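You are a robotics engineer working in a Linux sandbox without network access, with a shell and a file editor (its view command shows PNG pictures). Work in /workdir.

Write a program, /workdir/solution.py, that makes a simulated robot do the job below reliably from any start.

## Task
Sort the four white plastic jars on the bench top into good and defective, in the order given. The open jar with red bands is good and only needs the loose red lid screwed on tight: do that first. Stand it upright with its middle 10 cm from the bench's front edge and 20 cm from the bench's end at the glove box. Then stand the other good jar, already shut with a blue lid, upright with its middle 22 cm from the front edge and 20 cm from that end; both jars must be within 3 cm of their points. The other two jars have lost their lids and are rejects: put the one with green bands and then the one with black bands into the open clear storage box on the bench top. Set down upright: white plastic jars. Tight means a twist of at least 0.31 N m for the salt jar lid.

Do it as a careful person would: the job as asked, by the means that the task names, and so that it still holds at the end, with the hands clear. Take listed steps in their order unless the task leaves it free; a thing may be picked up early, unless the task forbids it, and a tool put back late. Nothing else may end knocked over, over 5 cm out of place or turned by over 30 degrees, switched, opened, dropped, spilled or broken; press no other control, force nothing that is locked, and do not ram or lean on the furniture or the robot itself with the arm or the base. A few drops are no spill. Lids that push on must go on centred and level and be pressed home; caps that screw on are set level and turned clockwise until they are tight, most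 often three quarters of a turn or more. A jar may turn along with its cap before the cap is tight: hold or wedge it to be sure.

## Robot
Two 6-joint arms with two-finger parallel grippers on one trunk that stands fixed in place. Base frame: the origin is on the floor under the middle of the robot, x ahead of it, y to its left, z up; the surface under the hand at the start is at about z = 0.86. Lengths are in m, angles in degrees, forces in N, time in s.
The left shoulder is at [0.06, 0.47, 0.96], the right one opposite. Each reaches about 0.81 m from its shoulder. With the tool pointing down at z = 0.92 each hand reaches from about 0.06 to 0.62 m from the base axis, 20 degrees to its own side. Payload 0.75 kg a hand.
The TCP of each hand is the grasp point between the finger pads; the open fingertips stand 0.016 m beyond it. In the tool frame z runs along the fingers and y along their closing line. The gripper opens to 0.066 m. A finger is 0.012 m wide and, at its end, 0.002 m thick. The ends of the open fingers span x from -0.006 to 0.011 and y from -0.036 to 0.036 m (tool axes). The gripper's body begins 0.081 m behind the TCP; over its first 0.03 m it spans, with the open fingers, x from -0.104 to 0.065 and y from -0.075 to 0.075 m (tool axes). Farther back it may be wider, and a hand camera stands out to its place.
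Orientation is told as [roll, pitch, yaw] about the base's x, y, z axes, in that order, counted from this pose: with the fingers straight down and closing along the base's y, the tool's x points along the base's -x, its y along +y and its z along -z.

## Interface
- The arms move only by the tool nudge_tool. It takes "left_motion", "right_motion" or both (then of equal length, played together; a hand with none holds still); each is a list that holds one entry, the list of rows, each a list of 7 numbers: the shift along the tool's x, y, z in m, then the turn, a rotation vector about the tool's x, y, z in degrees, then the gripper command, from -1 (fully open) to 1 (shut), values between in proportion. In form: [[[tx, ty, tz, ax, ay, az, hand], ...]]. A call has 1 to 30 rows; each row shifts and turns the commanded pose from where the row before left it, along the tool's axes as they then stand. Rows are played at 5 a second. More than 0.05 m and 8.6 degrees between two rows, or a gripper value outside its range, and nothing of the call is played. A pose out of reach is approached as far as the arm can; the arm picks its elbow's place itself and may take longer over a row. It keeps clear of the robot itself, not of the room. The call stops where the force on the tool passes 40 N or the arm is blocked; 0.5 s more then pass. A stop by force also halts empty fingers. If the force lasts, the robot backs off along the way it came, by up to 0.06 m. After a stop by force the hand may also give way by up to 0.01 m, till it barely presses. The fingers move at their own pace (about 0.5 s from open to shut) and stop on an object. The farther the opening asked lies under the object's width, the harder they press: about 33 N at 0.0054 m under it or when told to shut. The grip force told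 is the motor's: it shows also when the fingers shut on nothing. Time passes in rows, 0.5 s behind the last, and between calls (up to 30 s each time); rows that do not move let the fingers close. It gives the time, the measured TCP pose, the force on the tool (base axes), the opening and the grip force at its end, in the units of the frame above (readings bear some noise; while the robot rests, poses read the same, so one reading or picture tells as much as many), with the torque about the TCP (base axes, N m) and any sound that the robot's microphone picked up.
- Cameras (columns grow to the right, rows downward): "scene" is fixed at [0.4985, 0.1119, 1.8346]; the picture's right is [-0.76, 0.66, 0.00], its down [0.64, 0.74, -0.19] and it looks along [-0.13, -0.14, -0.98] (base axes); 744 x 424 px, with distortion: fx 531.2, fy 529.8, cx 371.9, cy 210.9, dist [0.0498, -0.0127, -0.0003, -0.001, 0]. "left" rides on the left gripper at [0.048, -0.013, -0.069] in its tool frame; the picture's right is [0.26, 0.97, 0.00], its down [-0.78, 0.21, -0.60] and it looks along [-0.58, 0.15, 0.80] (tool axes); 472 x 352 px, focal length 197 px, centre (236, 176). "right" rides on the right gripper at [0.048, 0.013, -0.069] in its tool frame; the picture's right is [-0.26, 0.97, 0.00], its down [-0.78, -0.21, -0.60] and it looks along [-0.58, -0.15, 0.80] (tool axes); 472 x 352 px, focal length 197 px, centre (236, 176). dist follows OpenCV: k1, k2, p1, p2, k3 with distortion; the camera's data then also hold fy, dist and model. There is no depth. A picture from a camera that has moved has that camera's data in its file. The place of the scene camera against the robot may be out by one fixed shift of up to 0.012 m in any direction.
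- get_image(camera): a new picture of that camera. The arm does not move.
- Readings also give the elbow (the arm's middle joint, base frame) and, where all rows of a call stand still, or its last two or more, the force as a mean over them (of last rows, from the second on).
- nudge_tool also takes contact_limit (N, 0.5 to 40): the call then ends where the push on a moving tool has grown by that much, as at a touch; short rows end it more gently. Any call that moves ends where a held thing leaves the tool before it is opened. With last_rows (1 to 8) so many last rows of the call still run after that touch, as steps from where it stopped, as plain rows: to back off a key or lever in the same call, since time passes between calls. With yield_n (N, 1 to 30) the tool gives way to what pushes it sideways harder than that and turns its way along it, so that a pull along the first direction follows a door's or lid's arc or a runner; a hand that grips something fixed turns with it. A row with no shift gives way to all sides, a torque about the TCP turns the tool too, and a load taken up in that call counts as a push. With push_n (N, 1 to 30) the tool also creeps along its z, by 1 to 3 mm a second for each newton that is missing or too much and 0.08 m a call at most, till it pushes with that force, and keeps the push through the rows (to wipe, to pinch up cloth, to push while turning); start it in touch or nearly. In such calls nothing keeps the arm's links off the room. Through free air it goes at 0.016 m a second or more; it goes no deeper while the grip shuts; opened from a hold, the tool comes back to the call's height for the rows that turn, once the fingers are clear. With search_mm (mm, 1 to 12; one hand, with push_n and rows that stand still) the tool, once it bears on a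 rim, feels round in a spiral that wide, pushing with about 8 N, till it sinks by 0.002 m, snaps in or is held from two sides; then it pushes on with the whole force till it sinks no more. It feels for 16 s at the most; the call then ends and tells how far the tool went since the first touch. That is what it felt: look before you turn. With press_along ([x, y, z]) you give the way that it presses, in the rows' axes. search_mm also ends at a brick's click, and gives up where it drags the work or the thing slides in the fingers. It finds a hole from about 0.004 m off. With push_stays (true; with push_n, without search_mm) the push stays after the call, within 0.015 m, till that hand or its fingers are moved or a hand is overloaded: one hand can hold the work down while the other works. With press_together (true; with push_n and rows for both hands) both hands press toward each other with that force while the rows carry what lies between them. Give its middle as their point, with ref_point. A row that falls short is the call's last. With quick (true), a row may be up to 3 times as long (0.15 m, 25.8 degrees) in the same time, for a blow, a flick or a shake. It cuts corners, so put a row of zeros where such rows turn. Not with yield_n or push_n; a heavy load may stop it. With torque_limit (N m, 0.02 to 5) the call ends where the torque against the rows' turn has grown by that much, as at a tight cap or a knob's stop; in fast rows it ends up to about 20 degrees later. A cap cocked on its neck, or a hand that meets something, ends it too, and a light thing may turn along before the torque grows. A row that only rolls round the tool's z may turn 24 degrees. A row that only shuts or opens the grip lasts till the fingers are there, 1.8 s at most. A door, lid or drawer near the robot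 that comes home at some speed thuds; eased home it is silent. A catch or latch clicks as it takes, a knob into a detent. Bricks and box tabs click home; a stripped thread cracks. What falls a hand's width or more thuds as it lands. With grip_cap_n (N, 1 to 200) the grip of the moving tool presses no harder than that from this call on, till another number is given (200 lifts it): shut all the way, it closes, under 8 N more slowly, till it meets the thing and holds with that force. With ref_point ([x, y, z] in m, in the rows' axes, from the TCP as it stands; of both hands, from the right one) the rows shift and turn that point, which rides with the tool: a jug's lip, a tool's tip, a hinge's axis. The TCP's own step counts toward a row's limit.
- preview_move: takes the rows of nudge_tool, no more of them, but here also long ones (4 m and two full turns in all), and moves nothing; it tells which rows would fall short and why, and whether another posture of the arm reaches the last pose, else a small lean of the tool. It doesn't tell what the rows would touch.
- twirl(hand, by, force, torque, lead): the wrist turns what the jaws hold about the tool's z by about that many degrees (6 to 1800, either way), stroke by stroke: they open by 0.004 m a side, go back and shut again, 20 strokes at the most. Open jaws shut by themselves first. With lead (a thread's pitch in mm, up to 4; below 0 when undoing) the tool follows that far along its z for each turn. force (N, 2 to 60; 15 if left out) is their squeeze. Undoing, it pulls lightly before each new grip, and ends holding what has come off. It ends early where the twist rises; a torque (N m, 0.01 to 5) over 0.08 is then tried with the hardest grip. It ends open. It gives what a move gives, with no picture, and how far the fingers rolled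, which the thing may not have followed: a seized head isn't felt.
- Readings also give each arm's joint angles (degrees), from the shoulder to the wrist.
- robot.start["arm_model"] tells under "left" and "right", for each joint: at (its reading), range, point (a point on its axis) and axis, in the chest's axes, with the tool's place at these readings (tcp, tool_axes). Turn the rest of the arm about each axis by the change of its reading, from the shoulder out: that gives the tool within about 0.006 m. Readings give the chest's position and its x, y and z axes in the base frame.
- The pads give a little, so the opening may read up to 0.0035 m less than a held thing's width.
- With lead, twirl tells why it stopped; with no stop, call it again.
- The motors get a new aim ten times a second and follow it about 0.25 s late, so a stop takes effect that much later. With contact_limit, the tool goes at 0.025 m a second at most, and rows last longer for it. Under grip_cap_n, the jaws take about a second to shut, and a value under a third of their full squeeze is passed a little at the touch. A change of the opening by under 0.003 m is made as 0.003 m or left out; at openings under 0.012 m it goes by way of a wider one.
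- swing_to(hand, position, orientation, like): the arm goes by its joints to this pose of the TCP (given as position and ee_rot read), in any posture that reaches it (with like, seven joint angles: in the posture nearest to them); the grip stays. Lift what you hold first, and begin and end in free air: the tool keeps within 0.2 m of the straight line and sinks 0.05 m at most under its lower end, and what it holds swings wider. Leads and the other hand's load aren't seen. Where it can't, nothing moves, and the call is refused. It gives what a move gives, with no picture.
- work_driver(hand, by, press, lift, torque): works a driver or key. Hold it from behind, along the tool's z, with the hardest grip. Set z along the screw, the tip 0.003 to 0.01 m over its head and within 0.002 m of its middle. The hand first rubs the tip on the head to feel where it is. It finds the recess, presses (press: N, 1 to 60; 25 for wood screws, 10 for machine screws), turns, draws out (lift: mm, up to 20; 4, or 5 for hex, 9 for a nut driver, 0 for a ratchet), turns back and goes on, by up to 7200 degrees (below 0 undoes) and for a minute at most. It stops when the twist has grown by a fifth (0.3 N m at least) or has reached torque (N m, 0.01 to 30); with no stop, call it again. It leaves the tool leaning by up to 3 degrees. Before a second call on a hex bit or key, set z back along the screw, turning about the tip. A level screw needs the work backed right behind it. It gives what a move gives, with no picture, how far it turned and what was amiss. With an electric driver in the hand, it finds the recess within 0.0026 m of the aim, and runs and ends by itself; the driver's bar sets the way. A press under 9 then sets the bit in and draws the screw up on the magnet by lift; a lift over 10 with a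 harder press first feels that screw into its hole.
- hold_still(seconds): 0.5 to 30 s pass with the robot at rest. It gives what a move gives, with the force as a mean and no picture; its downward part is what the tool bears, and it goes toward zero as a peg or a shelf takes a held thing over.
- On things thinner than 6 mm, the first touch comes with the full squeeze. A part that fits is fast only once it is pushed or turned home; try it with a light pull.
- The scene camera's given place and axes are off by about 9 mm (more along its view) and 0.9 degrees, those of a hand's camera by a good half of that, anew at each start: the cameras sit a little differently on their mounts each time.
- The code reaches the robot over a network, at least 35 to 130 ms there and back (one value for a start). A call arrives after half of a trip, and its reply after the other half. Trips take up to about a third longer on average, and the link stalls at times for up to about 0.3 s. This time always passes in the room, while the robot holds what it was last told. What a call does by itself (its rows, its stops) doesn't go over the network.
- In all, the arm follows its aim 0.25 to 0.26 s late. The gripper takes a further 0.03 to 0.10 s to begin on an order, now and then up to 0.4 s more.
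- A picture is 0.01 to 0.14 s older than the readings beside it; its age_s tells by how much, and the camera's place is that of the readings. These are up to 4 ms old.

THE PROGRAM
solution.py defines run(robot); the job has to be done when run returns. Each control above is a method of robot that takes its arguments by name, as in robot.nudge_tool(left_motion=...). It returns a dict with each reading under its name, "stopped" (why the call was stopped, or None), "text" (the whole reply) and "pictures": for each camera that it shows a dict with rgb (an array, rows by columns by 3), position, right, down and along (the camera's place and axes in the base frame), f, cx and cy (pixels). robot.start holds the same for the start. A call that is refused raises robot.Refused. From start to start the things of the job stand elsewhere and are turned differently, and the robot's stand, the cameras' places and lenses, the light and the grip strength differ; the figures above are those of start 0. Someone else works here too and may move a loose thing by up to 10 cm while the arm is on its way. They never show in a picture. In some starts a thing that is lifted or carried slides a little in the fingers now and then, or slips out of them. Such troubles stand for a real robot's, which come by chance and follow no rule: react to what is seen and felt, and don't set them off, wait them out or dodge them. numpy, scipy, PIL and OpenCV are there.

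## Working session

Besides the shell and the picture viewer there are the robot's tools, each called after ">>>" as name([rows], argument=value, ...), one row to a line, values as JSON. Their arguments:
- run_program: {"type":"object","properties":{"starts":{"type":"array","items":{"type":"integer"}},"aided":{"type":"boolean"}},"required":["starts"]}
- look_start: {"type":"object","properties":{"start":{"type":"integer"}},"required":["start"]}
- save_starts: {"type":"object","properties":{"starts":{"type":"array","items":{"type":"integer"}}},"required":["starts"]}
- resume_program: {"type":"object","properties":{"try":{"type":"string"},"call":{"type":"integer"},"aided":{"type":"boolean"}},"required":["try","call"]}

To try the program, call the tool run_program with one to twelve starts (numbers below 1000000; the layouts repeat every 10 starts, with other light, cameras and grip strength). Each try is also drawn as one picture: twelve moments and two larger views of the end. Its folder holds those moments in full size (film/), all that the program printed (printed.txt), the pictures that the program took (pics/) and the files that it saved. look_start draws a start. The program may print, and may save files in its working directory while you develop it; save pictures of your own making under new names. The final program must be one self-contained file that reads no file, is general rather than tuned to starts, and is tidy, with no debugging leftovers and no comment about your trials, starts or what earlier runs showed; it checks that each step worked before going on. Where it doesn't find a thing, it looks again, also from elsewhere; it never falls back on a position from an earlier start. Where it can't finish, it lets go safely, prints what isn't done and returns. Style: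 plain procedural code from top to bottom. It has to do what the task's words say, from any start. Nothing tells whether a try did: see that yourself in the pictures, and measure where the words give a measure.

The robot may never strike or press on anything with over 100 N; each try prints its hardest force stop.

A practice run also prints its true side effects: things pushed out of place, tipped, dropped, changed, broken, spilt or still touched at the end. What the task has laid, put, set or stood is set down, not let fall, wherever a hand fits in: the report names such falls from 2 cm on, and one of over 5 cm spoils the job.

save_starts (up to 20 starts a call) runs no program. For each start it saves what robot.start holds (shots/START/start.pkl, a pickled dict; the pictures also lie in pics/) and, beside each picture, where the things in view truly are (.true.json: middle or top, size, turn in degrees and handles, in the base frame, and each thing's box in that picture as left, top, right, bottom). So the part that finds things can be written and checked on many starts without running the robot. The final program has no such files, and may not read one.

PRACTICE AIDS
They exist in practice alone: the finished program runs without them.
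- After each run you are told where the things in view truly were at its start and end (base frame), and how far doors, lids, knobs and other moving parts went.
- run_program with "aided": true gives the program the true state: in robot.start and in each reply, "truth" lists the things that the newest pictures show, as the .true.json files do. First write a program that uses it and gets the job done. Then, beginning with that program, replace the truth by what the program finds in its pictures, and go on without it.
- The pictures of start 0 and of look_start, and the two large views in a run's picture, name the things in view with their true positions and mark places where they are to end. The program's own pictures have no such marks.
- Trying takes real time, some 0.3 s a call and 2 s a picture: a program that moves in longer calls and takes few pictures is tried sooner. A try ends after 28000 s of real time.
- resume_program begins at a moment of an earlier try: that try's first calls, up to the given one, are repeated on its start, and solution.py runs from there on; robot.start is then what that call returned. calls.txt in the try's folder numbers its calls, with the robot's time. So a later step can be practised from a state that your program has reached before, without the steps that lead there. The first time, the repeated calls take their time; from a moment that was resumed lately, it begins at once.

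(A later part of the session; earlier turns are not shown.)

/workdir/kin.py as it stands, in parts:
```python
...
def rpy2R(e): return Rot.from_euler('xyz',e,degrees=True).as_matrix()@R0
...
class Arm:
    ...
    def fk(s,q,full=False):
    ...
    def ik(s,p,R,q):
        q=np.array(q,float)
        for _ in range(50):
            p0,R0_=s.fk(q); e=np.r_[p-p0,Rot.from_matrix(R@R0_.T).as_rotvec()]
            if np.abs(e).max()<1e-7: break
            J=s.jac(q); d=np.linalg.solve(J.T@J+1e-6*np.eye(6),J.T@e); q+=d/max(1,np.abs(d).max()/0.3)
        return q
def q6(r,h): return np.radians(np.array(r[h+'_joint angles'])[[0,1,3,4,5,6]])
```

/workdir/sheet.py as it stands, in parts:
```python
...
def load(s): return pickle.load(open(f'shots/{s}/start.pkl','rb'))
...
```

>>> run_program(starts=[0,1,10], aided=true)

```text
start 0: the program ran to its end; ended at 109 s after 113 calls; force stops 0; side effects: none; picture: runs/005_start0/film.png
truly, at the start (base frame, m): salt jar middle [0.401, 0.108, 0.906], turned 127.0 degrees; front strip of the bench top [0.42, -0.6, 0.86], turned -90.0 degrees; alumina jar middle [0.581, 0.082, 0.906], turned -171.0 degrees; zirconia jar middle [0.599, -0.058, 0.906], turned -111.0 degrees; top storage box middle [0.454, -0.302, 0.911], turned 176.0 degrees; carbon black jar middle [0.427, -0.072, 0.906], turned 33.0 degrees; salt jar lid middle [0.375, 0.01, 0.868], turned -90.0 degrees; alumina jar lid middle [0.581, 0.082, 0.948], turned -171.0 degrees; airlock door clamp middle [0.693, 0.095, 1.1], turned to -0.0 degrees (shut 0.0, open 90.0)
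truly, at the end (base frame, m): salt jar middle [0.401, 0.108, 0.906], turned 127.0 degrees; front strip of the bench top [0.42, -0.6, 0.86], turned -90.0 degrees; alumina jar middle [0.581, 0.082, 0.906], turned -171.0 degrees; zirconia jar middle [0.599, -0.058, 0.906], turned -111.0 degrees; top storage box middle [0.454, -0.302, 0.911], turned 176.0 degrees; carbon black jar middle [0.427, -0.072, 0.906], turned 33.0 degrees
truly, parts that move: airlock door clamp turns from 0 (shut) to 90 (open) degrees: -0 at the start, -0 to -0 on the way, -0 at the end; argon refill valve turns from 0 (shut) to 90 (open) degrees: -0 at the start, -0 to -0 on the way, -0 at the end; box lamp button slides from 0 (shut) to 2 (open) mm: -0 at the start, -0 to -0 on the way, -0 at the end; vacuum valve turns from 0 (shut) to 90 (open) degrees: -0 at the start, -0 to -0 on the way, -0 at the end; vacuum pump button slides from 0 (shut) to 2 (open) mm: -0 at the start, -0 to -0 on the way, -0 at the end

start 1: the program ran to its end; ended at 110 s after 113 calls; force stops 0; side effects: none; picture: runs/005_start1/film.png
truly, at the start (base frame, m): salt jar middle [0.316, 0.092, 0.906], turned -176.0 degrees; front strip of the bench top [0.37, -0.5, 0.86], turned -90.0 degrees; alumina jar middle [0.515, 0.073, 0.906], turned -114.0 degrees; zirconia jar middle [0.513, -0.062, 0.906], turned -71.0 degrees; top storage box middle [0.342, -0.296, 0.911], turned 24.0 degrees; carbon black jar middle [0.355, -0.083, 0.906], turned -105.0 degrees; salt jar lid middle [0.29, 0.0, 0.868], turned -90.0 degrees; alumina jar lid middle [0.515, 0.073, 0.948], turned -114.0 degrees; airlock door clamp middle [0.643, 0.195, 1.1], turned to -0.0 degrees (shut 0.0,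 open 90.0); sponge middle [0.56, 0.18, 0.876]; argon refill valve middle [0.633, 0.347, 1.025], turned to -0.0 degrees (shut 0.0, open 90.0); marker pen middle [0.55, 0.34, 0.869], turned -82.0 degrees
truly, at the end (base frame, m): salt jar middle [0.316, 0.092, 0.906], turned -176.0 degrees; front strip of the bench top [0.37, -0.5, 0.86], turned -90.0 degrees; alumina jar middle [0.515, 0.073, 0.906], turned -114.0 degrees; zirconia jar middle [0.513, -0.062, 0.906], turned -71.0 degrees; top storage box middle [0.342, -0.296, 0.911], turned 24.0 degrees; carbon black jar middle [0.355, -0.083, 0.906], turned -105.0 degrees; argon refill valve middle [0.633, 0.347, 1.025], turned to -0.0 degrees (shut 0.0, open 90.0); teaspoon middle [0.54, -0.37, 0.867], turned -86.0 degrees; marker pen middle [0.55, 0.34, 0.869], turned -82.0 degrees; airlock door clamp middle [0.643, 0.195, 1.1], turned to -0.0 degrees (shut 0.0, open 90.0); alumina jar lid middle [0.515, 0.073, 0.948], turned -114.0 degrees
truly, parts that move: airlock door clamp turns from 0 (shut) to 90 (open) degrees: -0 at the start, -0 to -0 on the way, -0 at the end; argon refill valve turns from 0 (shut) to 90 (open) degrees: -0 at the start, -0 to -0 on the way, -0 at the end; vacuum valve turns from 0 (shut) to 90 (open) degrees: -0 at the start, -0 to -0 on the way, -0 at the end; box lamp button slides from 0 (shut) to 2 (open) mm: -0 at the start, -0 to -0 on the way, -0 at the end; balance tare button slides from 0 (shut) to 2 (open) mm: -0 at the start, -0 to -0 on the way, -0 at the end

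start 10: the program ran to its end; ended at 106 s after 113 calls; force stops 0; side effects: none; picture: runs/005_start10/film.png
truly, at the start (base frame, m): salt jar middle [0.401, 0.108, 0.906], turned 127.0 degrees; front strip of the bench top [0.42, -0.6, 0.86], turned -90.0 degrees; alumina jar middle [0.581, 0.082, 0.906], turned -171.0 degrees; zirconia jar middle [0.599, -0.058, 0.906], turned -111.0 degrees; top storage box middle [0.454, -0.302, 0.911], turned 176.0 degrees; carbon black jar middle [0.427, -0.072, 0.906], turned 33.0 degrees; salt jar lid middle [0.375, 0.01, 0.868], turned -90.0 degrees; alumina jar lid middle [0.581, 0.082, 0.948], turned -171.0 degrees; airlock door clamp middle [0.693, 0.095, 1.1], turned to -0.0 degrees (shut 0.0, open 90.0); argon refill valve middle [0.683, 0.247, 1.025], turned to -0.0 degrees (shut 0.0, open 90.0); sponge middle [0.645, 0.19, 0.876]
truly, at the end (base frame, m): salt jar middle [0.401, 0.108, 0.906], turned 127.0 degrees; front strip of the bench top [0.42, -0.6, 0.86], turned -90.0 degrees; alumina jar middle [0.581, 0.082, 0.906], turned -171.0 degrees; zirconia jar middle [0.599, -0.058, 0.906], turned -111.0 degrees; top storage box middle [0.454, -0.302, 0.911], turned 176.0 degrees; carbon black jar middle [0.427, -0.072, 0.906], turned 33.0 degrees
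truly, parts that move: airlock door clamp turns from 0 (shut) to 90 (open) degrees: -0 at the start, -0 to -0 on the way, -0 at the end; argon refill valve turns from 0 (shut) to 90 (open) degrees: -0 at the start, -0 to -0 on the way, -0 at the end; box lamp button slides from 0 (shut) to 2 (open) mm: -0 at the start, -0 to -0 on the way, -0 at the end; vacuum valve turns from 0 (shut) to 90 (open) degrees: -0 at the start, -0 to -0 on the way, -0 at the end; vacuum pump button slides from 0 (shut) to 2 (open) mm: -0 at the start, -0 to -0 on the way, -0 at the end
```

```bash
cd /workdir; python3 - <<'E'
import pickle,cv2,numpy as np
st,log=pickle.load(open('runs/005_start0/log.pkl','rb'))
ims=[]
for i,(h,r,p) in enumerate(log[1:13]):
    im=p['rgb'][:,:,::-1].copy(); cv2.putText(im,str(i+1),(10,30),0,1,(0,255,255),2); ims.append(im)
cv2.imwrite('tmp/h.png',np.vstack([np.hstack(ims[i:i+3]) for i in range(0,12,3)]))
E
```

```text
(no output)
```

View /workdir/tmp/h.png

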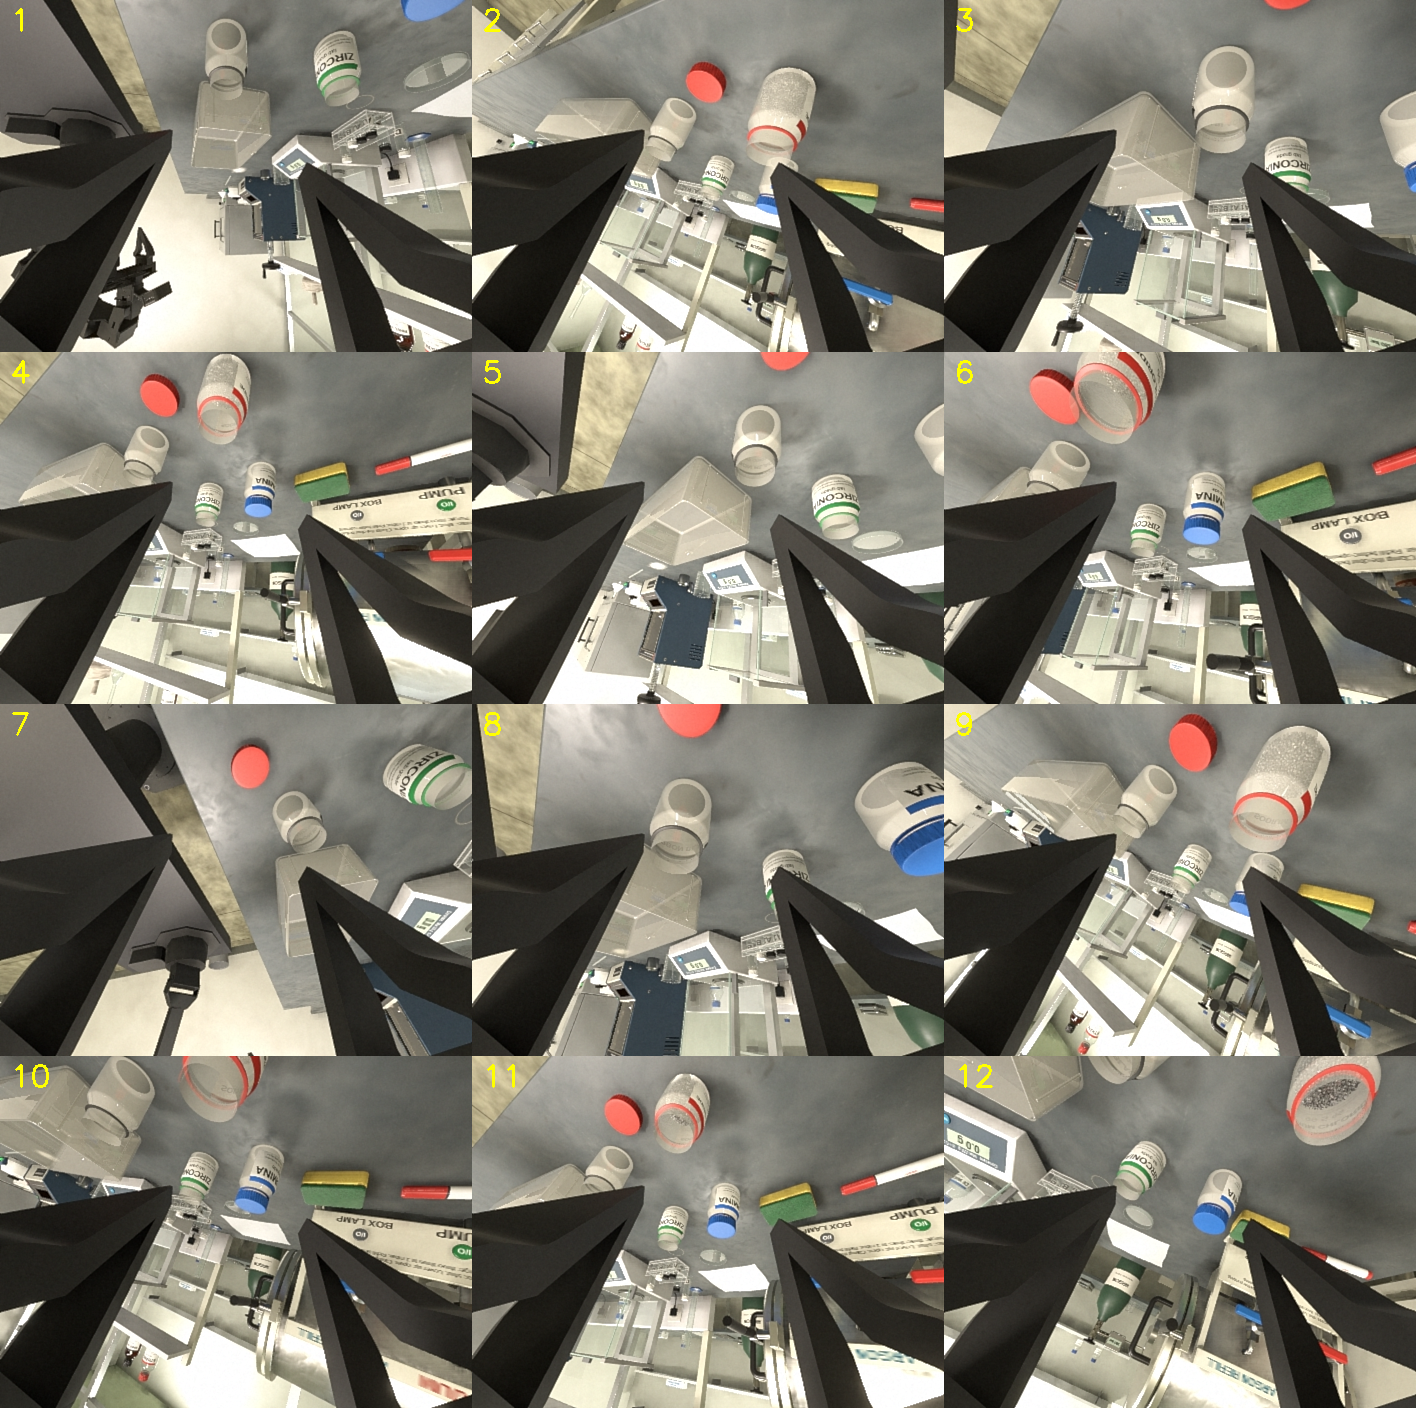

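```bash
cd /workdir; python3 - <<'E'
import pickle,cv2,numpy as np
st,log=pickle.load(open('runs/005_start0/log.pkl','rb'))
def crop(i,x,y,s=75):
    im=cv2.copyMakeBorder(log[i][2]['rgb'][:,:,::-1],s,s,s,s,cv2.BORDER_CONSTANT)[y:y+2*s,x:x+2*s]
    return cv2.resize(im,(470,470),interpolation=cv2.INTER_CUBIC)
a=[crop(9,335,85),crop(3,280,100),crop(2,310,115),crop(8,425,115),crop(1,338,68,50),crop(9,250,40,40)]
cv2.imwrite('tmp/h.png',np.vstack([np.hstack(a[:3]),np.hstack(a[3:])]))
E
```

```text
(no output)
```

View /workdir/tmp/h.png

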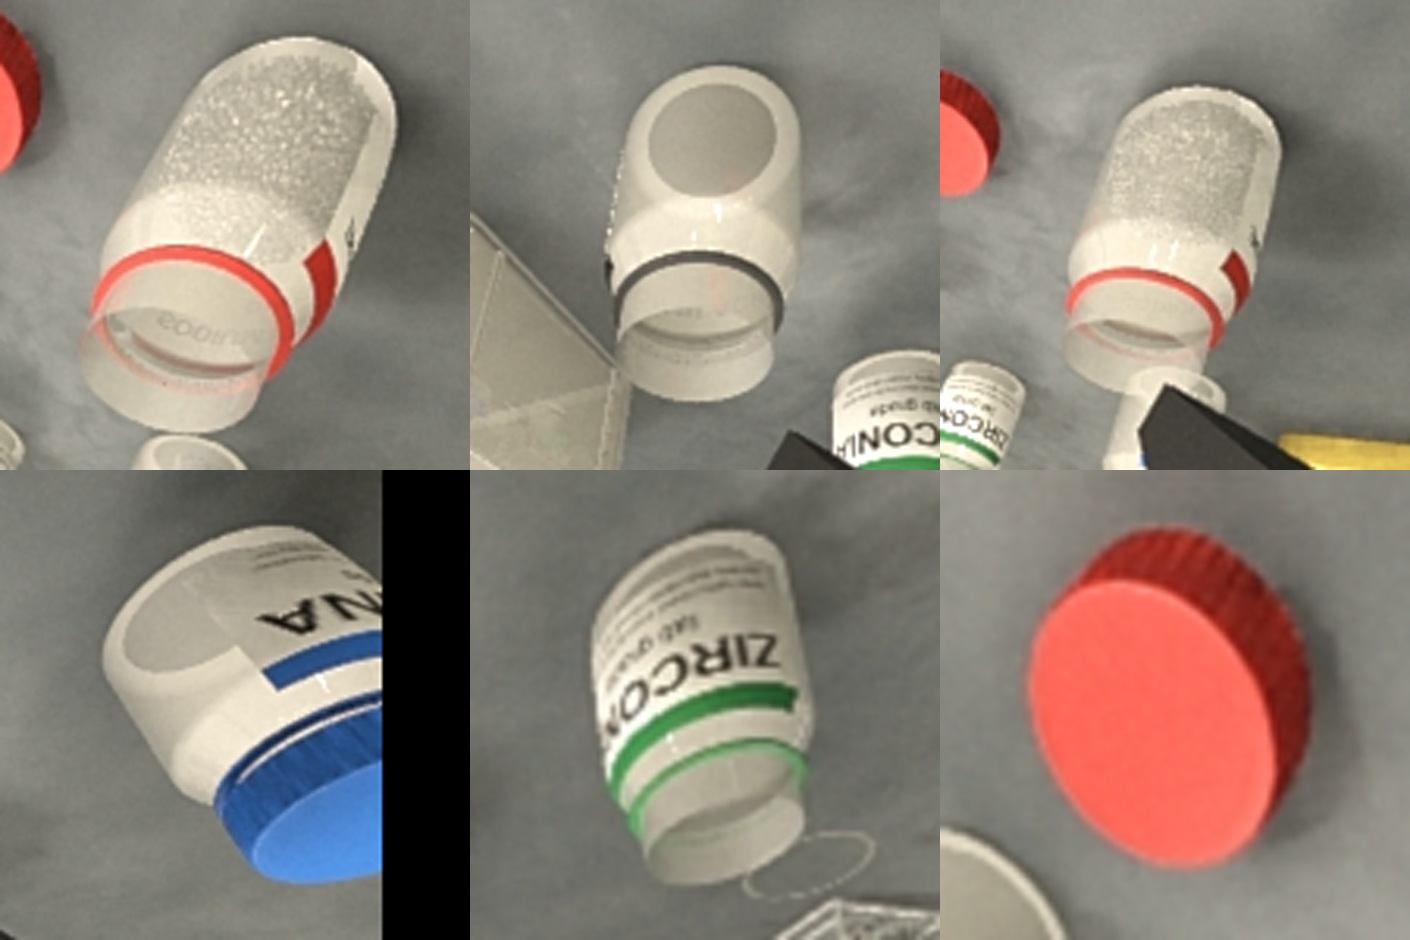

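```bash
cd /workdir; cat > vis0.py <<'E'
import numpy as np, cv2, pickle
from scipy.spatial.transform import Rotation as Rot
from scipy.ndimage import map_coordinates
BZ=0.86
SH=dict(body=[(0.028,0.0003),(0.03,0.003),(0.03,0.064),(0.0288,0.069),(0.024,0.076)],neck=[(0.0228,0.074),(0.0228,0.093)],lid=[(0.0255,0.0),(0.0255,0.015),(0.0245,0.016)],ring=[(0.0248,0.0755),(0.0248,0.078)])
ANG=np.linspace(0,2*np.pi,72,endpoint=False)
def solid(prof,c):
    return np.vstack([np.c_[r*np.cos(ANG),r*np.sin(ANG),np.full(len(ANG),z)] for r,z in prof])+c
class Cam:
    def __init__(s,p):
        s.t=np.array(p['position'],float); s.R=Rot.from_matrix(np.c_[p['right'],p['down'],p['along']]).as_matrix()
        s.f=np.array([p['f'],p.get('fy',p['f'])]); s.c=np.array([p['cx'],p['cy']]); s.d=p.get('dist')
        s.rgb=p['rgb']; s.h,s.w=s.rgb.shape[:2]
        im=s.rgb.astype(np.float32); R,G,B=im[...,0],im[...,1],im[...,2]; S=R+G+B+30
        s.F=dict(white=np.log(S),red=3*(R-(G+B)/2)/S,blue=3*(B-R)/S,green=6*(G-(R+B)/2)/S,bench=6*(B-(R+G)/2)/S)
        s.F['redl']=(R-(G+B)/2)/80; s.F['bluel']=(B-R)/80
        s.dark=cv2.dilate(cv2.morphologyEx((im.max(2)<55).astype(np.uint8),cv2.MORPH_OPEN,np.ones((5,5))),np.ones((7,7)))
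    def proj(s,P,off=-0.5):
        Q=(P-s.t)@s.R; z=np.maximum(Q[:,2],1e-3); x=Q[:,0]/z; y=Q[:,1]/z
        if s.d is not None:
            k1,k2,p1,p2,k3=s.d; r2=np.minimum(x*x+y*y,1.5); k=1+k1*r2+k2*r2*r2
            x,y=x*k+2*p1*x*y+p2*(r2+2*x*x),y*k+p1*(r2+2*y*y)+2*p2*x*y
        return np.c_[x,y]*s.f+s.c+off
def hull(cam,P,step=2.5):
    if (((P-cam.t)@cam.R)[:,2]<0.02).any(): return None
    uv=cam.proj(P); i=cv2.convexHull(uv.astype(np.float32),returnPoints=False)[:,0]; i=np.r_[i,i[0]]
    s=np.r_[0,np.cumsum(np.linalg.norm(np.diff(uv[i],axis=0),axis=1))]
    n=int(np.clip(s[-1]/step,12,160)); a=np.arange(n)*s[-1]/n
    X=np.c_[[np.interp(a,s,P[i,k]) for k in range(3)]].T; u=cam.proj(X)
    t=np.roll(u,-1,0)-np.roll(u,1,0); N=np.c_[t[:,1],-t[:,0]]; N/=np.linalg.norm(N,axis=1)[:,None]+1e-12
    if (N*(u-u.mean(0))).sum()<0: N=-N
    return X,u,N
def inside(u,H,m=0):
    return ((u[:,None]-H[1][None])*H[2][None]).sum(2).max(1)<m
def outlines(cam,things,sh=SH):
    parts=[]
    for k,(x,y) in things.items():
        c=np.array([x,y,BZ])
        if k=='lid': L=[('lid','redl',solid(sh['lid'],c))]
        elif k=='blue': L=[('body','white',solid(sh['body'],c)),('lid','bluel',solid(sh['lid'],c+[0,0,.08]))]
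        else: L=[('body','white',solid(sh['body'],c)),('neck','white',solid(sh['neck'],c)),('ring',None,solid(sh['ring'],c))]
        for n,f,P in L:
            H=hull(cam,P)
            if H is not None: parts.append((k,n,f,H))
    out=[]
    for k,n,f,H in parts:
        if f is None: continue
        X,u,N=H; ok=(u[:,0]>3)&(u[:,1]>3)&(u[:,0]<cam.w-4)&(u[:,1]<cam.h-4)
        for k2,n2,f2,H2 in parts:
            if H2 is not H and not(k2==k and n=='lid'): ok&=~inside(u,H2,1.5)
        if k=='blue' and n=='lid': ok&=X[:,2]>BZ+.0803
        ui=np.clip(u.round().astype(int),0,[cam.w-1,cam.h-1]); ok&=cam.dark[ui[:,1],ui[:,0]]==0
        if ok.any(): out.append((k,n,f,X[ok],u[ok],N[ok]))
    return out
def seek(F,u,N,w):
    s=np.arange(-w-1,w+1.01,.5); p=u[:,None]+N[:,None]*s[None,:,None]; T=np.c_[-N[:,1],N[:,0]][:,None]
    v=sum(map_coordinates(F,[(p+T*a)[...,1],(p+T*a)[...,0]],order=1,mode='nearest') for a in(-1,0,1))/3
    g=v[:,:-3]-v[:,3:]; sc=(s[:-3]+s[3:])/2
    gw=g*np.exp(-.5*(sc/(w*1.2))**2); j=np.clip(gw.argmax(1),1,len(sc)-2); r=np.arange(len(u))
    a,b,c=g[r,j-1],g[r,j],g[r,j+1]; d=np.clip(.5*(a-c)/np.minimum(a-2*b+c,-1e-6),-1,1)
    return sc[j]+.5*d,b
def move(cam,d):
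    cam.t=cam.t+d[:3]; cam.R=Rot.from_rotvec(d[3:]).as_matrix()@cam.R
def coarse(cam,things,span=8):
    O=outlines(cam,things); best=(-1,None); G={}
    for k,n,f,X,u,N in O:
        if f not in G:
            F=cv2.GaussianBlur(cam.F[f],(0,0),2); G[f]=(cv2.Sobel(F,-1,1,0)/8*(cam.dark==0),cv2.Sobel(F,-1,0,1)/8*(cam.dark==0))
    R0=cam.R.copy(); g=np.radians(np.arange(-span,span+.1,1.))
    for a in g:
      for b in g:
        for c in np.radians([-3,0,3]):
            cam.R=R0@Rot.from_rotvec([a,b,c]).as_matrix(); sc=0
            for k,n,f,X,u,N in O:
                v=cam.proj(X).round().astype(int); ok=(v[:,0]>=0)&(v[:,1]>=0)&(v[:,0]<cam.w)&(v[:,1]<cam.h); v=v[ok]
                sc+=np.clip(-(G[f][0][v[:,1],v[:,0]]*N[ok,0]+G[f][1][v[:,1],v[:,0]]*N[ok,1]),-.03,.05).sum()
            if sc>best[0]: best=(sc,cam.R)
    cam.R=best[1] if best[1] is not None else R0
def refine(cam,things,sh=SH,ws=(8,6,4,3,2,2,2),t0=None):
    t0=cam.t.copy() if t0 is None else t0
    for w in ws:
        O=outlines(cam,things,sh)
        if not O: return None
        X=np.vstack([o[3] for o in O]);u=np.vstack([o[4] for o in O]);N=np.vstack([o[5] for o in O])
        m=[seek(cam.F[o[2]],o[4],o[5],w) for o in O]; e=np.concatenate([a for a,b in m]); g=np.concatenate([b for a,b in m])
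        J=np.zeros((len(X),6)); t,R=cam.t,cam.R
        for k in range(6):
            d=np.zeros(6); d[k]=1e-5; move(cam,d); J[:,k]=((cam.proj(X)-u)*N).sum(1)/1e-5; cam.t,cam.R=t,R
        d=np.zeros(6); Pr=np.diag([1/.02**2]*3+[1/.1**2]*3)
        for _ in range(5):
            W=np.clip(g/.15,0,1)/(1+((e-J@d)/(w/4))**2)
            H=J.T@(J*W[:,None])+Pr; d=np.linalg.solve(H,J.T@(W*e)+Pr@np.r_[t0-cam.t,0,0,0])
        move(cam,d)
    r=e-J@d
    return dict(n=len(X),good=((abs(r)<.8)&(g>.08)).mean(),rms=np.median(abs(r)),cov=np.linalg.inv(H),O=O,r=r,g=g)
def draw(cam,O,k=2):
    im=cv2.resize(cam.rgb[:,:,::-1],None,fx=k,fy=k,interpolation=cv2.INTER_CUBIC)
    for o in O:
        for p in o[4]: cv2.circle(im,tuple(((p+.5)*k-.5).round().astype(int).tolist()),0 if k<3 else 1,(0,255,0),-1)
    return im
NAMES={'salt jar':'salt','salt jar lid':'lid','alumina jar':'blue','zirconia jar':'green','carbon black jar':'black'}
def things_of(truth): return {NAMES[t['name']]:t['centre'][:2] for t in truth if t['name'] in NAMES}
E
cat > an2.py <<'E'
from vis0 import *
from kin import *
import sys
np.set_printoptions(precision=1,suppress=True,linewidth=200,floatmode='fixed',sign=' ')
for run in sys.argv[1:]:
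    st,log=pickle.load(open(f'runs/{run}/log.pkl','rb')); th=things_of(st['truth']); res=[]; ims=[]
    for i,(h,r,p) in enumerate(log):
        cam=Cam(p); t0,R0_=cam.t.copy(),cam.R.copy()
        coarse(cam,th,8 if h!='scene' else 3); f=refine(cam,th)
        if f is None: continue
        res.append((i,h,cam.t,cam.R,f['cov'],f['good'],f['n']))
        if r is not None:
            Rt=rpy2R(r[h+'_ee_rot']); pt=np.array(r[h+'_position']); dR=cam.R@R0_.T
            dtcp=cam.t+dR@(pt-t0)-pt
            if run==sys.argv[1]: print(i,h,f['n'],'%.2f %.2f'%(f['good'],f['rms']),'dtcp',dtcp*1000,'dR',np.degrees(Rot.from_matrix(dR).as_rotvec()),'tool',np.degrees(Rt.T@Rot.from_matrix(dR).as_rotvec()),'sd %.1f'%(np.sqrt(np.diag(f['cov'])[:3].sum())*1000))
        if i in(2,3,9,11): ims.append(draw(cam,f['O'],3)[:500,350:1100])
    pickle.dump(res,open(f'runs/{run}/poses.pkl','wb'))
    if run==sys.argv[1]: cv2.imwrite('tmp/h.png',np.vstack([np.hstack(ims[:2]),np.hstack(ims[2:4])]))
E
time python3 an2.py 005_start0 005_start1 005_start10
```

```text
1 left 181 0.86 0.21 dtcp [-3.4  0.5  7.1] dR [-5.2  1.4  4.0] tool [-2.0 -4.4 -4.6] sd 1.8
2 left 293 0.81 0.22 dtcp [-8.1 -5.0  4.1] dR [-4.6  2.4  4.2] tool [ 1.8 -1.8 -6.2] sd 1.2
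3 left 235 0.74 0.27 dtcp [-7.4 -2.7  3.0] dR [-4.7  3.1  2.9] tool [ 3.2 -2.0 -5.1] sd 1.1
4 left 284 0.81 0.20 dtcp [-8.6 -5.8  2.3] dR [-5.0  1.5  2.9] tool [ 2.8 -2.2 -4.8] sd 1.6
5 left 208 0.89 0.18 dtcp [-8.8 -1.5  4.6] dR [-4.6  2.4  2.2] tool [ 2.9 -3.5 -3.4] sd 1.6
6 left 297 0.84 0.23 dtcp [-5.3 -3.5  4.0] dR [-4.8  0.5  4.1] tool [ 1.4 -3.5 -5.1] sd 0.8
7 left 195 0.85 0.16 dtcp [-6.0 -0.3  2.4] dR [-4.4  1.5  1.4] tool [-1.1 -4.4 -1.8] sd 2.9
8 left 282 0.85 0.21 dtcp [-7.2 -1.5  1.7] dR [-4.7  1.9  2.5] tool [ 2.8 -3.5 -3.5] sd 1.0
9 left 372 0.82 0.22 dtcp [-2.9 -2.1  7.4] dR [-4.5  2.2  4.9] tool [ 1.2 -2.6 -6.4] sd 0.8
10 left 268 0.72 0.25 dtcp [-3.8 -1.6  5.4] dR [-5.4  1.7  4.1] tool [ 1.4 -2.3 -6.4] sd 0.8
11 left 273 0.83 0.20 dtcp [-7.9 -6.1  2.1] dR [-4.8  0.8  2.9] tool [ 2.9 -2.8 -4.0] sd 1.6
12 left 242 0.83 0.14 dtcp [-7.1 -5.7  0.2] dR [-5.2  2.6  1.9] tool [ 3.6  2.0 -4.5] sd 1.1
13 left 296 0.77 0.21 dtcp [-5.1  1.4 -2.6] dR [-5.2 -0.4  1.9] tool [-3.8 -3.8 -1.5] sd 1.5
14 left 283 0.85 0.19 dtcp [-8.0 -5.8  5.3] dR [-5.1  2.1  3.3] tool [ 2.8 -1.7 -5.5] sd 1.7
15 left 309 0.76 0.22 dtcp [-5.6 -2.9  2.6] dR [-5.0  0.6  3.9] tool [ 0.9 -3.7 -5.1] sd 0.9
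16 left 238 0.84 0.19 dtcp [-8.7 -2.7 -0.3] dR [-4.7  1.2  2.8] tool [-0.0 -5.0 -2.5] sd 1.2
17 left 344 0.81 0.20 dtcp [ 0.3  0.0  7.3] dR [-4.2  1.0  5.7] tool [-0.7 -3.8 -5.9] sd 0.8
18 left 237 0.81 0.20 dtcp [ -7.1 -10.0   2.1] dR [-4.5  1.6  3.2] tool [ 3.9  2.1 -3.7] sd 1.3
19 right 260 0.87 0.17 dtcp [-0.5 -3.8  4.6] dR [ 2.8  1.3 -0.5] tool [-1.9 -2.2  1.2] sd 1.4
20 right 296 0.91 0.18 dtcp [ 2.3 -2.8  6.5] dR [ 3.1  1.1 -0.4] tool [-0.8 -3.1  1.0] sd 0.9
21 right 269 0.89 0.16 dtcp [-1.0 -6.5  2.4] dR [ 2.3  1.8  0.0] tool [-2.3 -0.8  1.5] sd 1.0
22 right 145 0.86 0.17 dtcp [ 2.8 -6.8  6.0] dR [ 3.2  0.8 -1.1] tool [-1.1 -2.8  1.7] sd 4.2
23 right 357 0.88 0.21 dtcp [ 3.2 -5.6  5.5] dR [ 3.0  0.6 -1.1] tool [-0.6 -2.6  1.9] sd 0.6
24 right 318 0.92 0.15 dtcp [-2.4 -6.5  1.7] dR [ 1.8  2.2  1.0] tool [-3.0  0.5  0.2] sd 0.9
25 right 205 0.87 0.15 dtcp [-8.1 -4.9 -0.0] dR [ 2.4  2.4  0.5] tool [-2.3  2.4  0.6] sd 1.4
26 right 289 0.88 0.21 dtcp [-9.8 -2.7  3.6] dR [ 2.2  3.0  0.0] tool [-1.1  3.5  0.8] sd 1.2
27 right 214 0.92 0.13 dtcp [-3.2 -5.0  3.1] dR [ 2.7  1.4  0.2] tool [-2.9 -1.0  0.2] sd 1.4
28 right 151 0.71 0.27 dtcp [-6.4 -1.6  4.0] dR [ 3.6  2.7  1.4] tool [ 0.3  4.6 -1.1] sd 1.8
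29 right 204 0.88 0.17 dtcp [-7.6 -2.8  3.5] dR [ 2.8  1.8  0.7] tool [-2.2  2.6  0.0] sd 1.3
30 right 164 0.88 0.16 dtcp [ 1.9  1.7  6.0] dR [ 3.1  1.6  0.6] tool [ 1.1 -3.3 -0.0] sd 2.5
31 right 217 0.88 0.15 dtcp [-6.6 -7.0 -1.3] dR [ 2.1  2.3 -0.4] tool [-1.8  1.7  2.0] sd 1.2
32 right 181 0.84 0.20 dtcp [ 3.4 -5.5  6.0] dR [ 2.9  1.1 -0.8] tool [-0.7 -2.5  1.9] sd 2.2
33 right 368 0.88 0.18 dtcp [ 0.2 -5.0  3.7] dR [ 2.7  1.4  0.3] tool [-2.4 -1.9  0.4] sd 0.4
34 right 355 0.84 0.22 dtcp [ 2.6 -8.2  4.4] dR [ 2.4  1.3 -1.8] tool [-1.0 -1.5  2.7] sd 0.6
35 right 303 0.82 0.19 dtcp [-1.4 -7.3  3.5] dR [ 2.4  1.5 -0.8] tool [-2.1 -0.3  2.0] sd 0.5
36 right 370 0.82 0.23 dtcp [-0.4 -7.3  2.5] dR [ 2.3  1.8 -0.7] tool [-2.0 -0.8  2.0] sd 0.6
real	0m35.062s
user	0m35.128s
sys	0m0.104s
```

View /workdir/tmp/h.png

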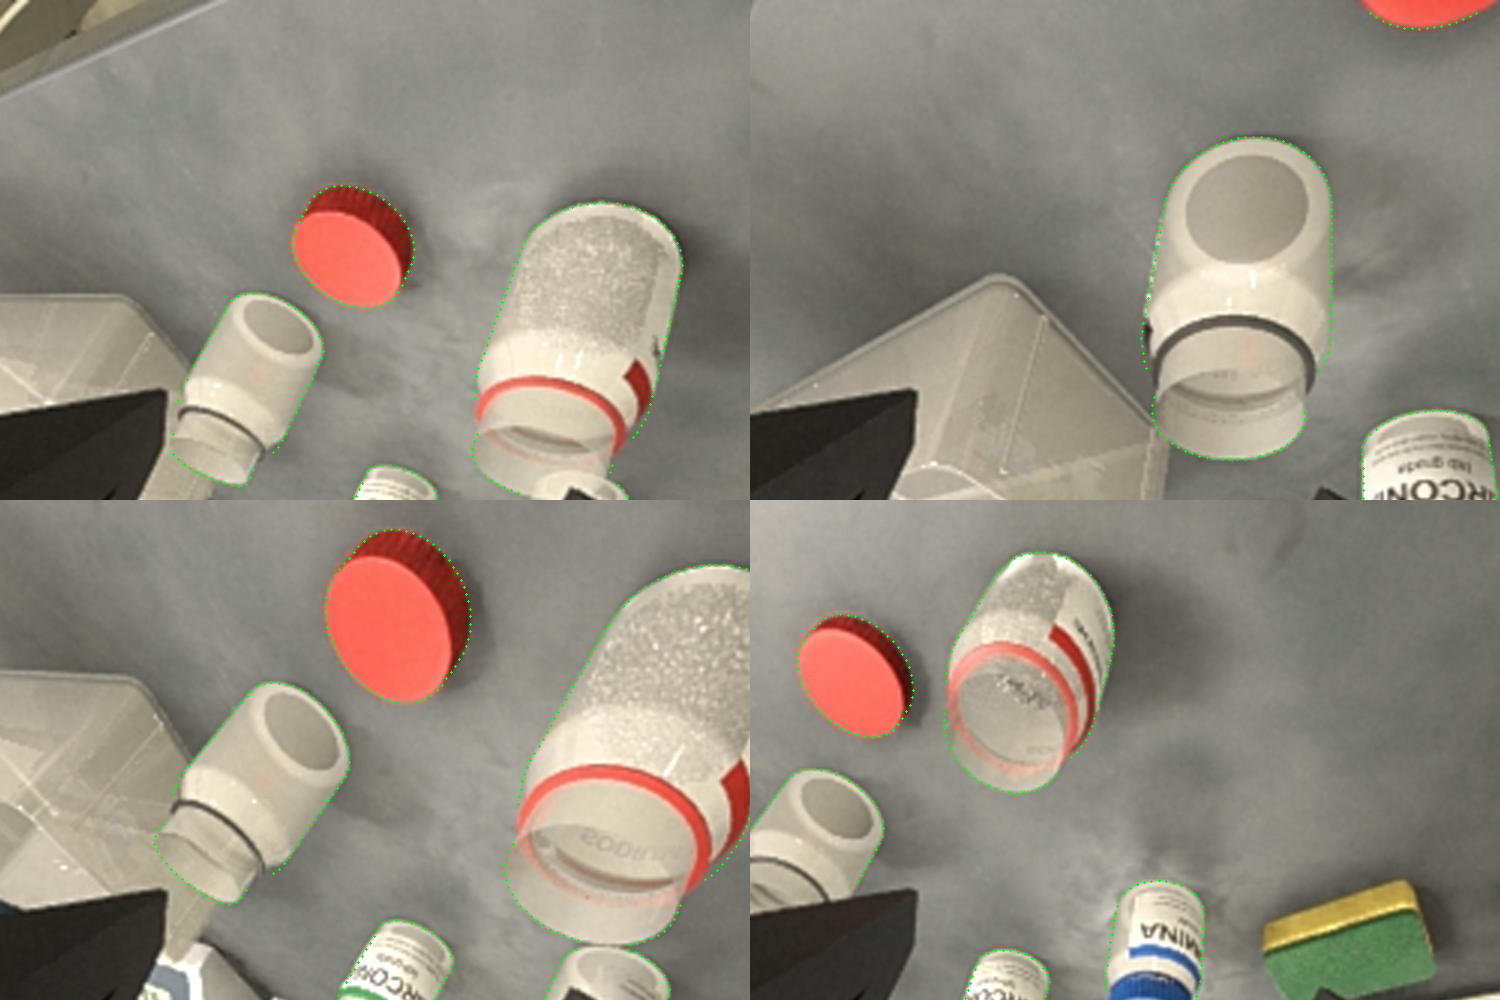

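```bash
cd /workdir; cat > an3.py <<'E'
from vis0 import *
import vis0
data=[]
for run in ['005_start0','005_start1','005_start10']:
    st,log=pickle.load(open(f'runs/{run}/log.pkl','rb')); th=things_of(st['truth'])
    for i,h,t,R,cov,good,n in pickle.load(open(f'runs/{run}/poses.pkl','rb')):
        if h=='scene' or good<.7: continue
        cam=Cam(log[i][2]); cam.t,cam.R=t,R; data.append((cam,th))
def shape(v):
    v=v/1000
    return dict(body=[(v[0]-v[1],0.0),(v[0],v[2]),(v[0],v[3]),(v[0]-v[4],v[3]+.005),(0.0235,v[5])],neck=[(v[6],0.074),(v[6],v[7])],lid=[(v[8],0.0),(v[8],v[9]-.001),(v[8]-.001,v[9])],ring=SH['ring'])
v=np.array([30,2,3,62,1.5,75,22.8,93,25.3,16.])
for off in(-.5,):
  for it in range(3):
    # residual (mm) binned by part and height
    rows=[]
    for cam,th in data:
        f=refine(cam,th,shape(v),ws=(2,2)); i=0
        for k,n,ft,X,u,N in f['O']:
            r=f['r'][i:i+len(X)]; g=f['g'][i:i+len(X)]; i+=len(X)
            dep=((X-cam.t)@cam.R)[:,2]
            for x,rr,gg,d in zip(X,r,g,dep):
                if gg>.08 and d<.2: rows.append((n+('B' if k=='blue' and n=='lid' else ''),(x[2]-BZ)*1000,rr*d/cam.f[0]*1000))
    break
for n in['body','neck','lid','lidB']:
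    z=np.array([r[1] for r in rows if r[0]==n]); e=np.array([r[2] for r in rows if r[0]==n])
    print(n,[(int(a),round(float(np.median(e[(z>=a)&(z<a+4)])),2),int(((z>=a)&(z<a+4)).sum())) for a in np.arange(0,100,4) if ((z>=a)&(z<a+4)).sum()>10])
E
time python3 an3.py
cat > an4.py <<'E'
import pickle,sys
from kin import *
from scipy.optimize import least_squares
np.set_printoptions(precision=2,suppress=True,linewidth=200,floatmode='fixed',sign=' ')
MASS=np.array([0.8,0.33,0.41,0.12,0.0,0.55])
def grav(A,q):
    p,R,P,Ax=A.fk(q,True)
    com=[(P[1]+P[2])/2,(P[2]+P[3])/2,(P[3]+P[4])/2,(P[4]+P[5])/2,P[5],P[5]*.8+p*.2]; first=[1,2,3,4,5,5]
    return np.array([sum(np.cross(c-P[j],[0,0,-9.81*m])@Ax[j] for c,m,f in zip(com,MASS,first) if f>=j) for j in range(6)])
for run in sys.argv[1:]:
  st,log=pickle.load(open(f'runs/{run}/log.pkl','rb')); poses=pickle.load(open(f'runs/{run}/poses.pkl','rb'))
  for h in('left','right'):
    A=Arm(st['arm_model'][h],np.array(st['chest position'])); D=[]
    for i,hh,t,R,cov,good,n in poses:
        if hh!=h or good<.7: continue
        _,r,p=log[i]; Rc=Rot.from_matrix(np.c_[p['right'],p['down'],p['along']]).as_matrix(); tc=np.array(p['position'])
        pt=np.array(r[h+'_position']);Rt=rpy2R(r[h+'_ee_rot']); q=A.ik(pt,Rt,q6(r,h))
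        cov=cov+np.diag([.0005**2]*3+[.001**2]*3)
        D.append((q,Rt.T@(tc-pt),Rt.T@Rc,t,R,np.linalg.inv(np.linalg.cholesky(cov)),grav(A,q),q6(r,h)))
    m=np.mean([d[1] for d in D],0); Rm=Rot.from_matrix([d[2] for d in D]).mean().as_matrix()
    if run==sys.argv[1]: print('mount',m*1000,np.std([d[1] for d in D],0)*1000,np.degrees(np.std([d[0]-d[7] for d in D],0)))
    for mode in('off','off+sag','off+base','all'):
        def res(x,raw=False):
            out=[]
            for q,_,_,t,R,L,g,_ in D:
                p,Rt=A.fk(q+x[:6]+(x[12:18]*g if mode in('off+sag','all') else 0))
                if mode in('off+base','all'):
                    B=Rot.from_rotvec(x[21:24]).as_matrix(); p=B@(p-A.pt[1])+A.pt[1]+x[18:21]; Rt=B@Rt
                e=np.r_[t-(p+Rt@(m+x[6:9])),Rot.from_matrix(R@(Rt@Rot.from_rotvec(x[9:12]).as_matrix()@Rm).T).as_rotvec()]
                out.append(e if raw else L@e)
            return np.array(out) if raw else np.r_[np.concatenate(out),x/np.array([.1]*6+[.005]*3+[.01]*3+[.02]*6+[.005]*3+[.01]*3)]
        s=least_squares(res,np.zeros(24),loss='soft_l1'); e=res(s.x,True); x=s.x
        print(run,h,mode,len(D),'cost %.0f'%s.cost,'mad',np.median(abs(e),0)*[1e3,1e3,1e3,57,57,57],'off',np.degrees(x[:6]),'mnt',x[6:12]*[1e3,1e3,1e3,57,57,57])
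        if mode=='all': print('      sag',np.degrees(x[12:18]),'base',x[18:]*[1e3,1e3,1e3,57,57,57])
E
python3 an4.py 005_start0 005_start1 005_start10
```

```text
body [(0, -0.13, 771), (4, 0.05, 41), (8, 0.15, 49), (12, 0.37, 47), (16, 0.21, 45), (20, 0.3, 59), (24, 0.31, 53), (28, 0.19, 63), (32, 0.23, 65), (36, 0.29, 68), (40, 0.13, 84), (44, 0.13, 70), (48, 0.22, 87), (52, 0.24, 88), (56, 0.14, 82), (60, -0.38, 527), (64, -1.28, 133)]
neck [(84, -0.18, 11), (88, -0.22, 75), (92, -0.03, 2007)]
lid [(0, -0.01, 269), (4, 0.21, 13), (8, 0.34, 12), (12, 0.08, 563)]
lidB [(80, 0.21, 15), (84, 0.29, 14), (88, 0.3, 18), (92, 0.02, 173)]
mount [ 47.85 -13.06 -69.89] [ 0.25  0.16  0.17] [ 0.03  0.08  0.15  0.07  0.10  0.06]
005_start0 left off 18 cost 119 mad [ 0.94  0.93  1.46  0.16  0.16  0.11] off [-1.07 -0.87  0.77  4.23 -2.16  2.19] mnt [ 5.81 -4.92  0.84 -0.63 -0.28  0.01]
005_start0 left off+sag 18 cost 80 mad [ 1.08  1.08  0.56  0.23  0.06  0.09] off [-0.97 -2.18  4.29  4.30 -2.62  2.32] mnt [ 3.89 -3.98  2.66 -0.76 -0.01  0.00]
005_start0 left off+base 18 cost 30 mad [ 0.43  0.61  0.34  0.11  0.10  0.05] off [-1.34 -0.18 -0.47  4.04 -2.59  1.93] mnt [ 2.37 -3.42  2.62 -0.63  0.29  0.01]
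005_start0 left all 18 cost 28 mad [ 0.35  0.58  0.28  0.09  0.10  0.04] off [-1.35  0.19  0.13  4.07 -2.67  1.91] mnt [ 2.65 -3.38  2.73 -0.63  0.25  0.01]
      sag [ 0.00 -0.03 -0.21  0.07  0.23 -0.00] base [-11.68   5.10   2.56   0.13   0.56   0.01]
mount [ 47.91  12.17 -68.87] [ 0.47  0.26  0.24] [ 0.03  0.07  0.13  0.05  0.10  0.06]
005_start0 right off 18 cost 57 mad [ 0.81  0.42  0.65  0.10  0.14  0.07] off [-1.10 -0.94  1.03  3.75 -1.06 -1.07] mnt [ 3.92 -4.03 -1.71  0.58  0.03  0.03]
005_start0 right off+sag 18 cost 43 mad [ 0.78  0.34  0.34  0.09  0.11  0.07] off [-1.09 -1.59  2.88  3.75 -1.25 -1.06] mnt [ 3.60 -4.11 -1.22  0.58  0.10  0.03]
005_start0 right off+base 18 cost 20 mad [ 0.11  0.21  0.27  0.05  0.06  0.04] off [-1.01 -0.15  0.19  3.62 -1.30 -1.06] mnt [ 3.03 -3.66 -0.15  0.71  0.26  0.03]
005_start0 right all 18 cost 20 mad [ 0.12  0.19  0.27  0.05  0.06  0.04] off [-1.00 -0.21 -0.04  3.62 -1.25 -1.06] mnt [ 2.97 -3.65 -0.51  0.71  0.28  0.03]
      sag [ 0.00  0.00  0.06 -0.09 -0.18 -0.00] base [-3.38 -4.77  2.26  0.14  0.24 -0.01]
005_start1 left off 18 cost 101 mad [ 1.94  1.17  0.78  0.23  0.23  0.08] off [ 2.29  0.34 -0.21 -4.19 -2.69  2.17] mnt [-0.47 -1.10  1.18 -0.54 -0.61 -0.01]
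005_start1 left off+sag 18 cost 93 mad [ 1.86  1.60  0.65  0.18  0.21  0.08] off [ 2.32 -0.01  1.28 -4.14 -2.74  2.22] mnt [-0.72 -0.68  2.27 -0.55 -0.60 -0.01]
005_start1 left off+base 18 cost 20 mad [ 0.40  0.58  0.31  0.12  0.07  0.05] off [ 1.25 -0.37 -0.69 -4.40 -2.83  1.17] mnt [-0.73  2.00  2.14 -0.26 -0.28 -0.03]
005_start1 left all 18 cost 20 mad [ 0.38  0.53  0.29  0.12  0.07  0.05] off [ 1.25 -0.48 -0.45 -4.40 -2.83  1.17] mnt [-0.71  1.96  2.00 -0.27 -0.27 -0.03]
      sag [ 0.00  0.01 -0.06 -0.08  0.04  0.00] base [-12.32  -4.23  -0.05   0.69   0.84  -0.01]
005_start1 right off 18 cost 59 mad [ 0.52  0.53  1.01  0.13  0.09  0.06] off [-0.74  1.06 -1.17  0.28  2.56 -2.29] mnt [ 2.51 -8.73 -2.07 -0.19  0.24  0.03]
005_start1 right off+sag 18 cost 47 mad [ 0.44  0.55  0.60  0.14  0.08  0.07] off [-0.73  1.55 -2.34  0.27  2.67 -2.27] mnt [ 2.74 -8.78 -2.47 -0.21  0.23  0.03]
005_start1 right off+base 18 cost 27 mad [ 0.21  0.40  0.31  0.06  0.05  0.04] off [-0.18  0.28 -0.29  0.28  2.38 -1.77] mnt [ 3.49 -8.21 -0.35 -0.08  0.14  0.04]
005_start1 right all 18 cost 26 mad [ 0.23  0.37  0.29  0.05  0.05  0.05] off [-0.18  0.31 -0.60  0.28  2.44 -1.77] mnt [ 3.46 -8.21 -0.55 -0.08  0.14  0.04]
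      sag [-0.00 -0.00  0.08  0.02 -0.21  0.00] base [ 6.29  0.41  1.70 -0.14  0.08 -0.00]
005_start10 left off 17 cost 108 mad [ 0.83  0.81  1.55  0.17  0.16  0.09] off [-1.11 -0.88  0.80  4.30 -2.16  1.88] mnt [ 7.24  1.51 -3.95  0.68 -0.44 -0.05]
005_start10 left off+sag 17 cost 66 mad [ 0.98  1.09  0.73  0.19  0.08  0.05] off [-0.98 -2.36  4.20  4.35 -2.62  2.04] mnt [ 5.28  2.50 -1.79  0.54 -0.15 -0.06]
005_start10 left off+base 17 cost 25 mad [ 0.42  0.56  0.34  0.08  0.10  0.05] off [-1.35 -0.23 -0.44  4.12 -2.56  1.63] mnt [ 3.93  3.15 -2.23  0.68  0.10 -0.05]
005_start10 left all 17 cost 24 mad [ 0.34  0.47  0.31  0.08  0.10  0.06] off [-1.34 -0.06  0.29  4.14 -2.61  1.64] mnt [ 4.10  3.11 -2.28  0.67  0.08 -0.05]
      sag [ 0.00 -0.02 -0.21  0.10  0.18 -0.00] base [-10.79   4.74   1.71   0.12   0.53   0.01]
005_start10 right off 18 cost 57 mad [ 0.66  0.86  0.70  0.09  0.14  0.08] off [-1.09 -0.92  1.04  3.74 -1.11  0.21] mnt [ 2.90  3.77 -6.60 -0.46  0.02 -0.02]
005_start10 right off+sag 18 cost 42 mad [ 0.73  0.53  0.28  0.10  0.12  0.06] off [-1.09 -1.65  3.25  3.74 -1.35  0.22] mnt [ 2.52  3.70 -5.64 -0.47  0.07 -0.02]
005_start10 right off+base 18 cost 20 mad [ 0.24  0.19  0.29  0.05  0.06  0.03] off [-0.99 -0.43  0.17  3.64 -1.29  0.23] mnt [ 1.94  4.12 -5.19 -0.34  0.24 -0.03]
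005_start10 right all 18 cost 20 mad [ 0.24  0.20  0.31  0.05  0.05  0.03] off [-0.99 -0.54  0.35  3.64 -1.33  0.23] mnt [ 1.96  4.13 -4.89 -0.34  0.23 -0.03]
      sag [ 0.00  0.01 -0.03  0.06  0.12 -0.00] base [-3.12 -4.76  2.28 -0.05  0.37 -0.01]
real	0m4.899s
user	0m4.572s
sys	0m0.515s
```

```bash
cd /workdir
python3 - <<'E'
import pickle,cv2,numpy as np
ims=[]
for run in ['005_start0','005_start1']:
  st,log=pickle.load(open(f'runs/{run}/log.pkl','rb')); row=[]
  for h in('left','right'):
    a=np.array([p['rgb'] for hh,r,p in log if hh==h]).astype(float)
    m=np.percentile(a,75,axis=0); m=(np.clip(m/255,0,1)**.5*255).astype(np.uint8)
    row.append(cv2.resize(m[90:270,110:360,::-1],None,fx=3,fy=3,interpolation=cv2.INTER_CUBIC))
  ims.append(np.hstack(row))
cv2.imwrite('tmp/h.png',np.vstack(ims))
E
```

```text
(no output)
```

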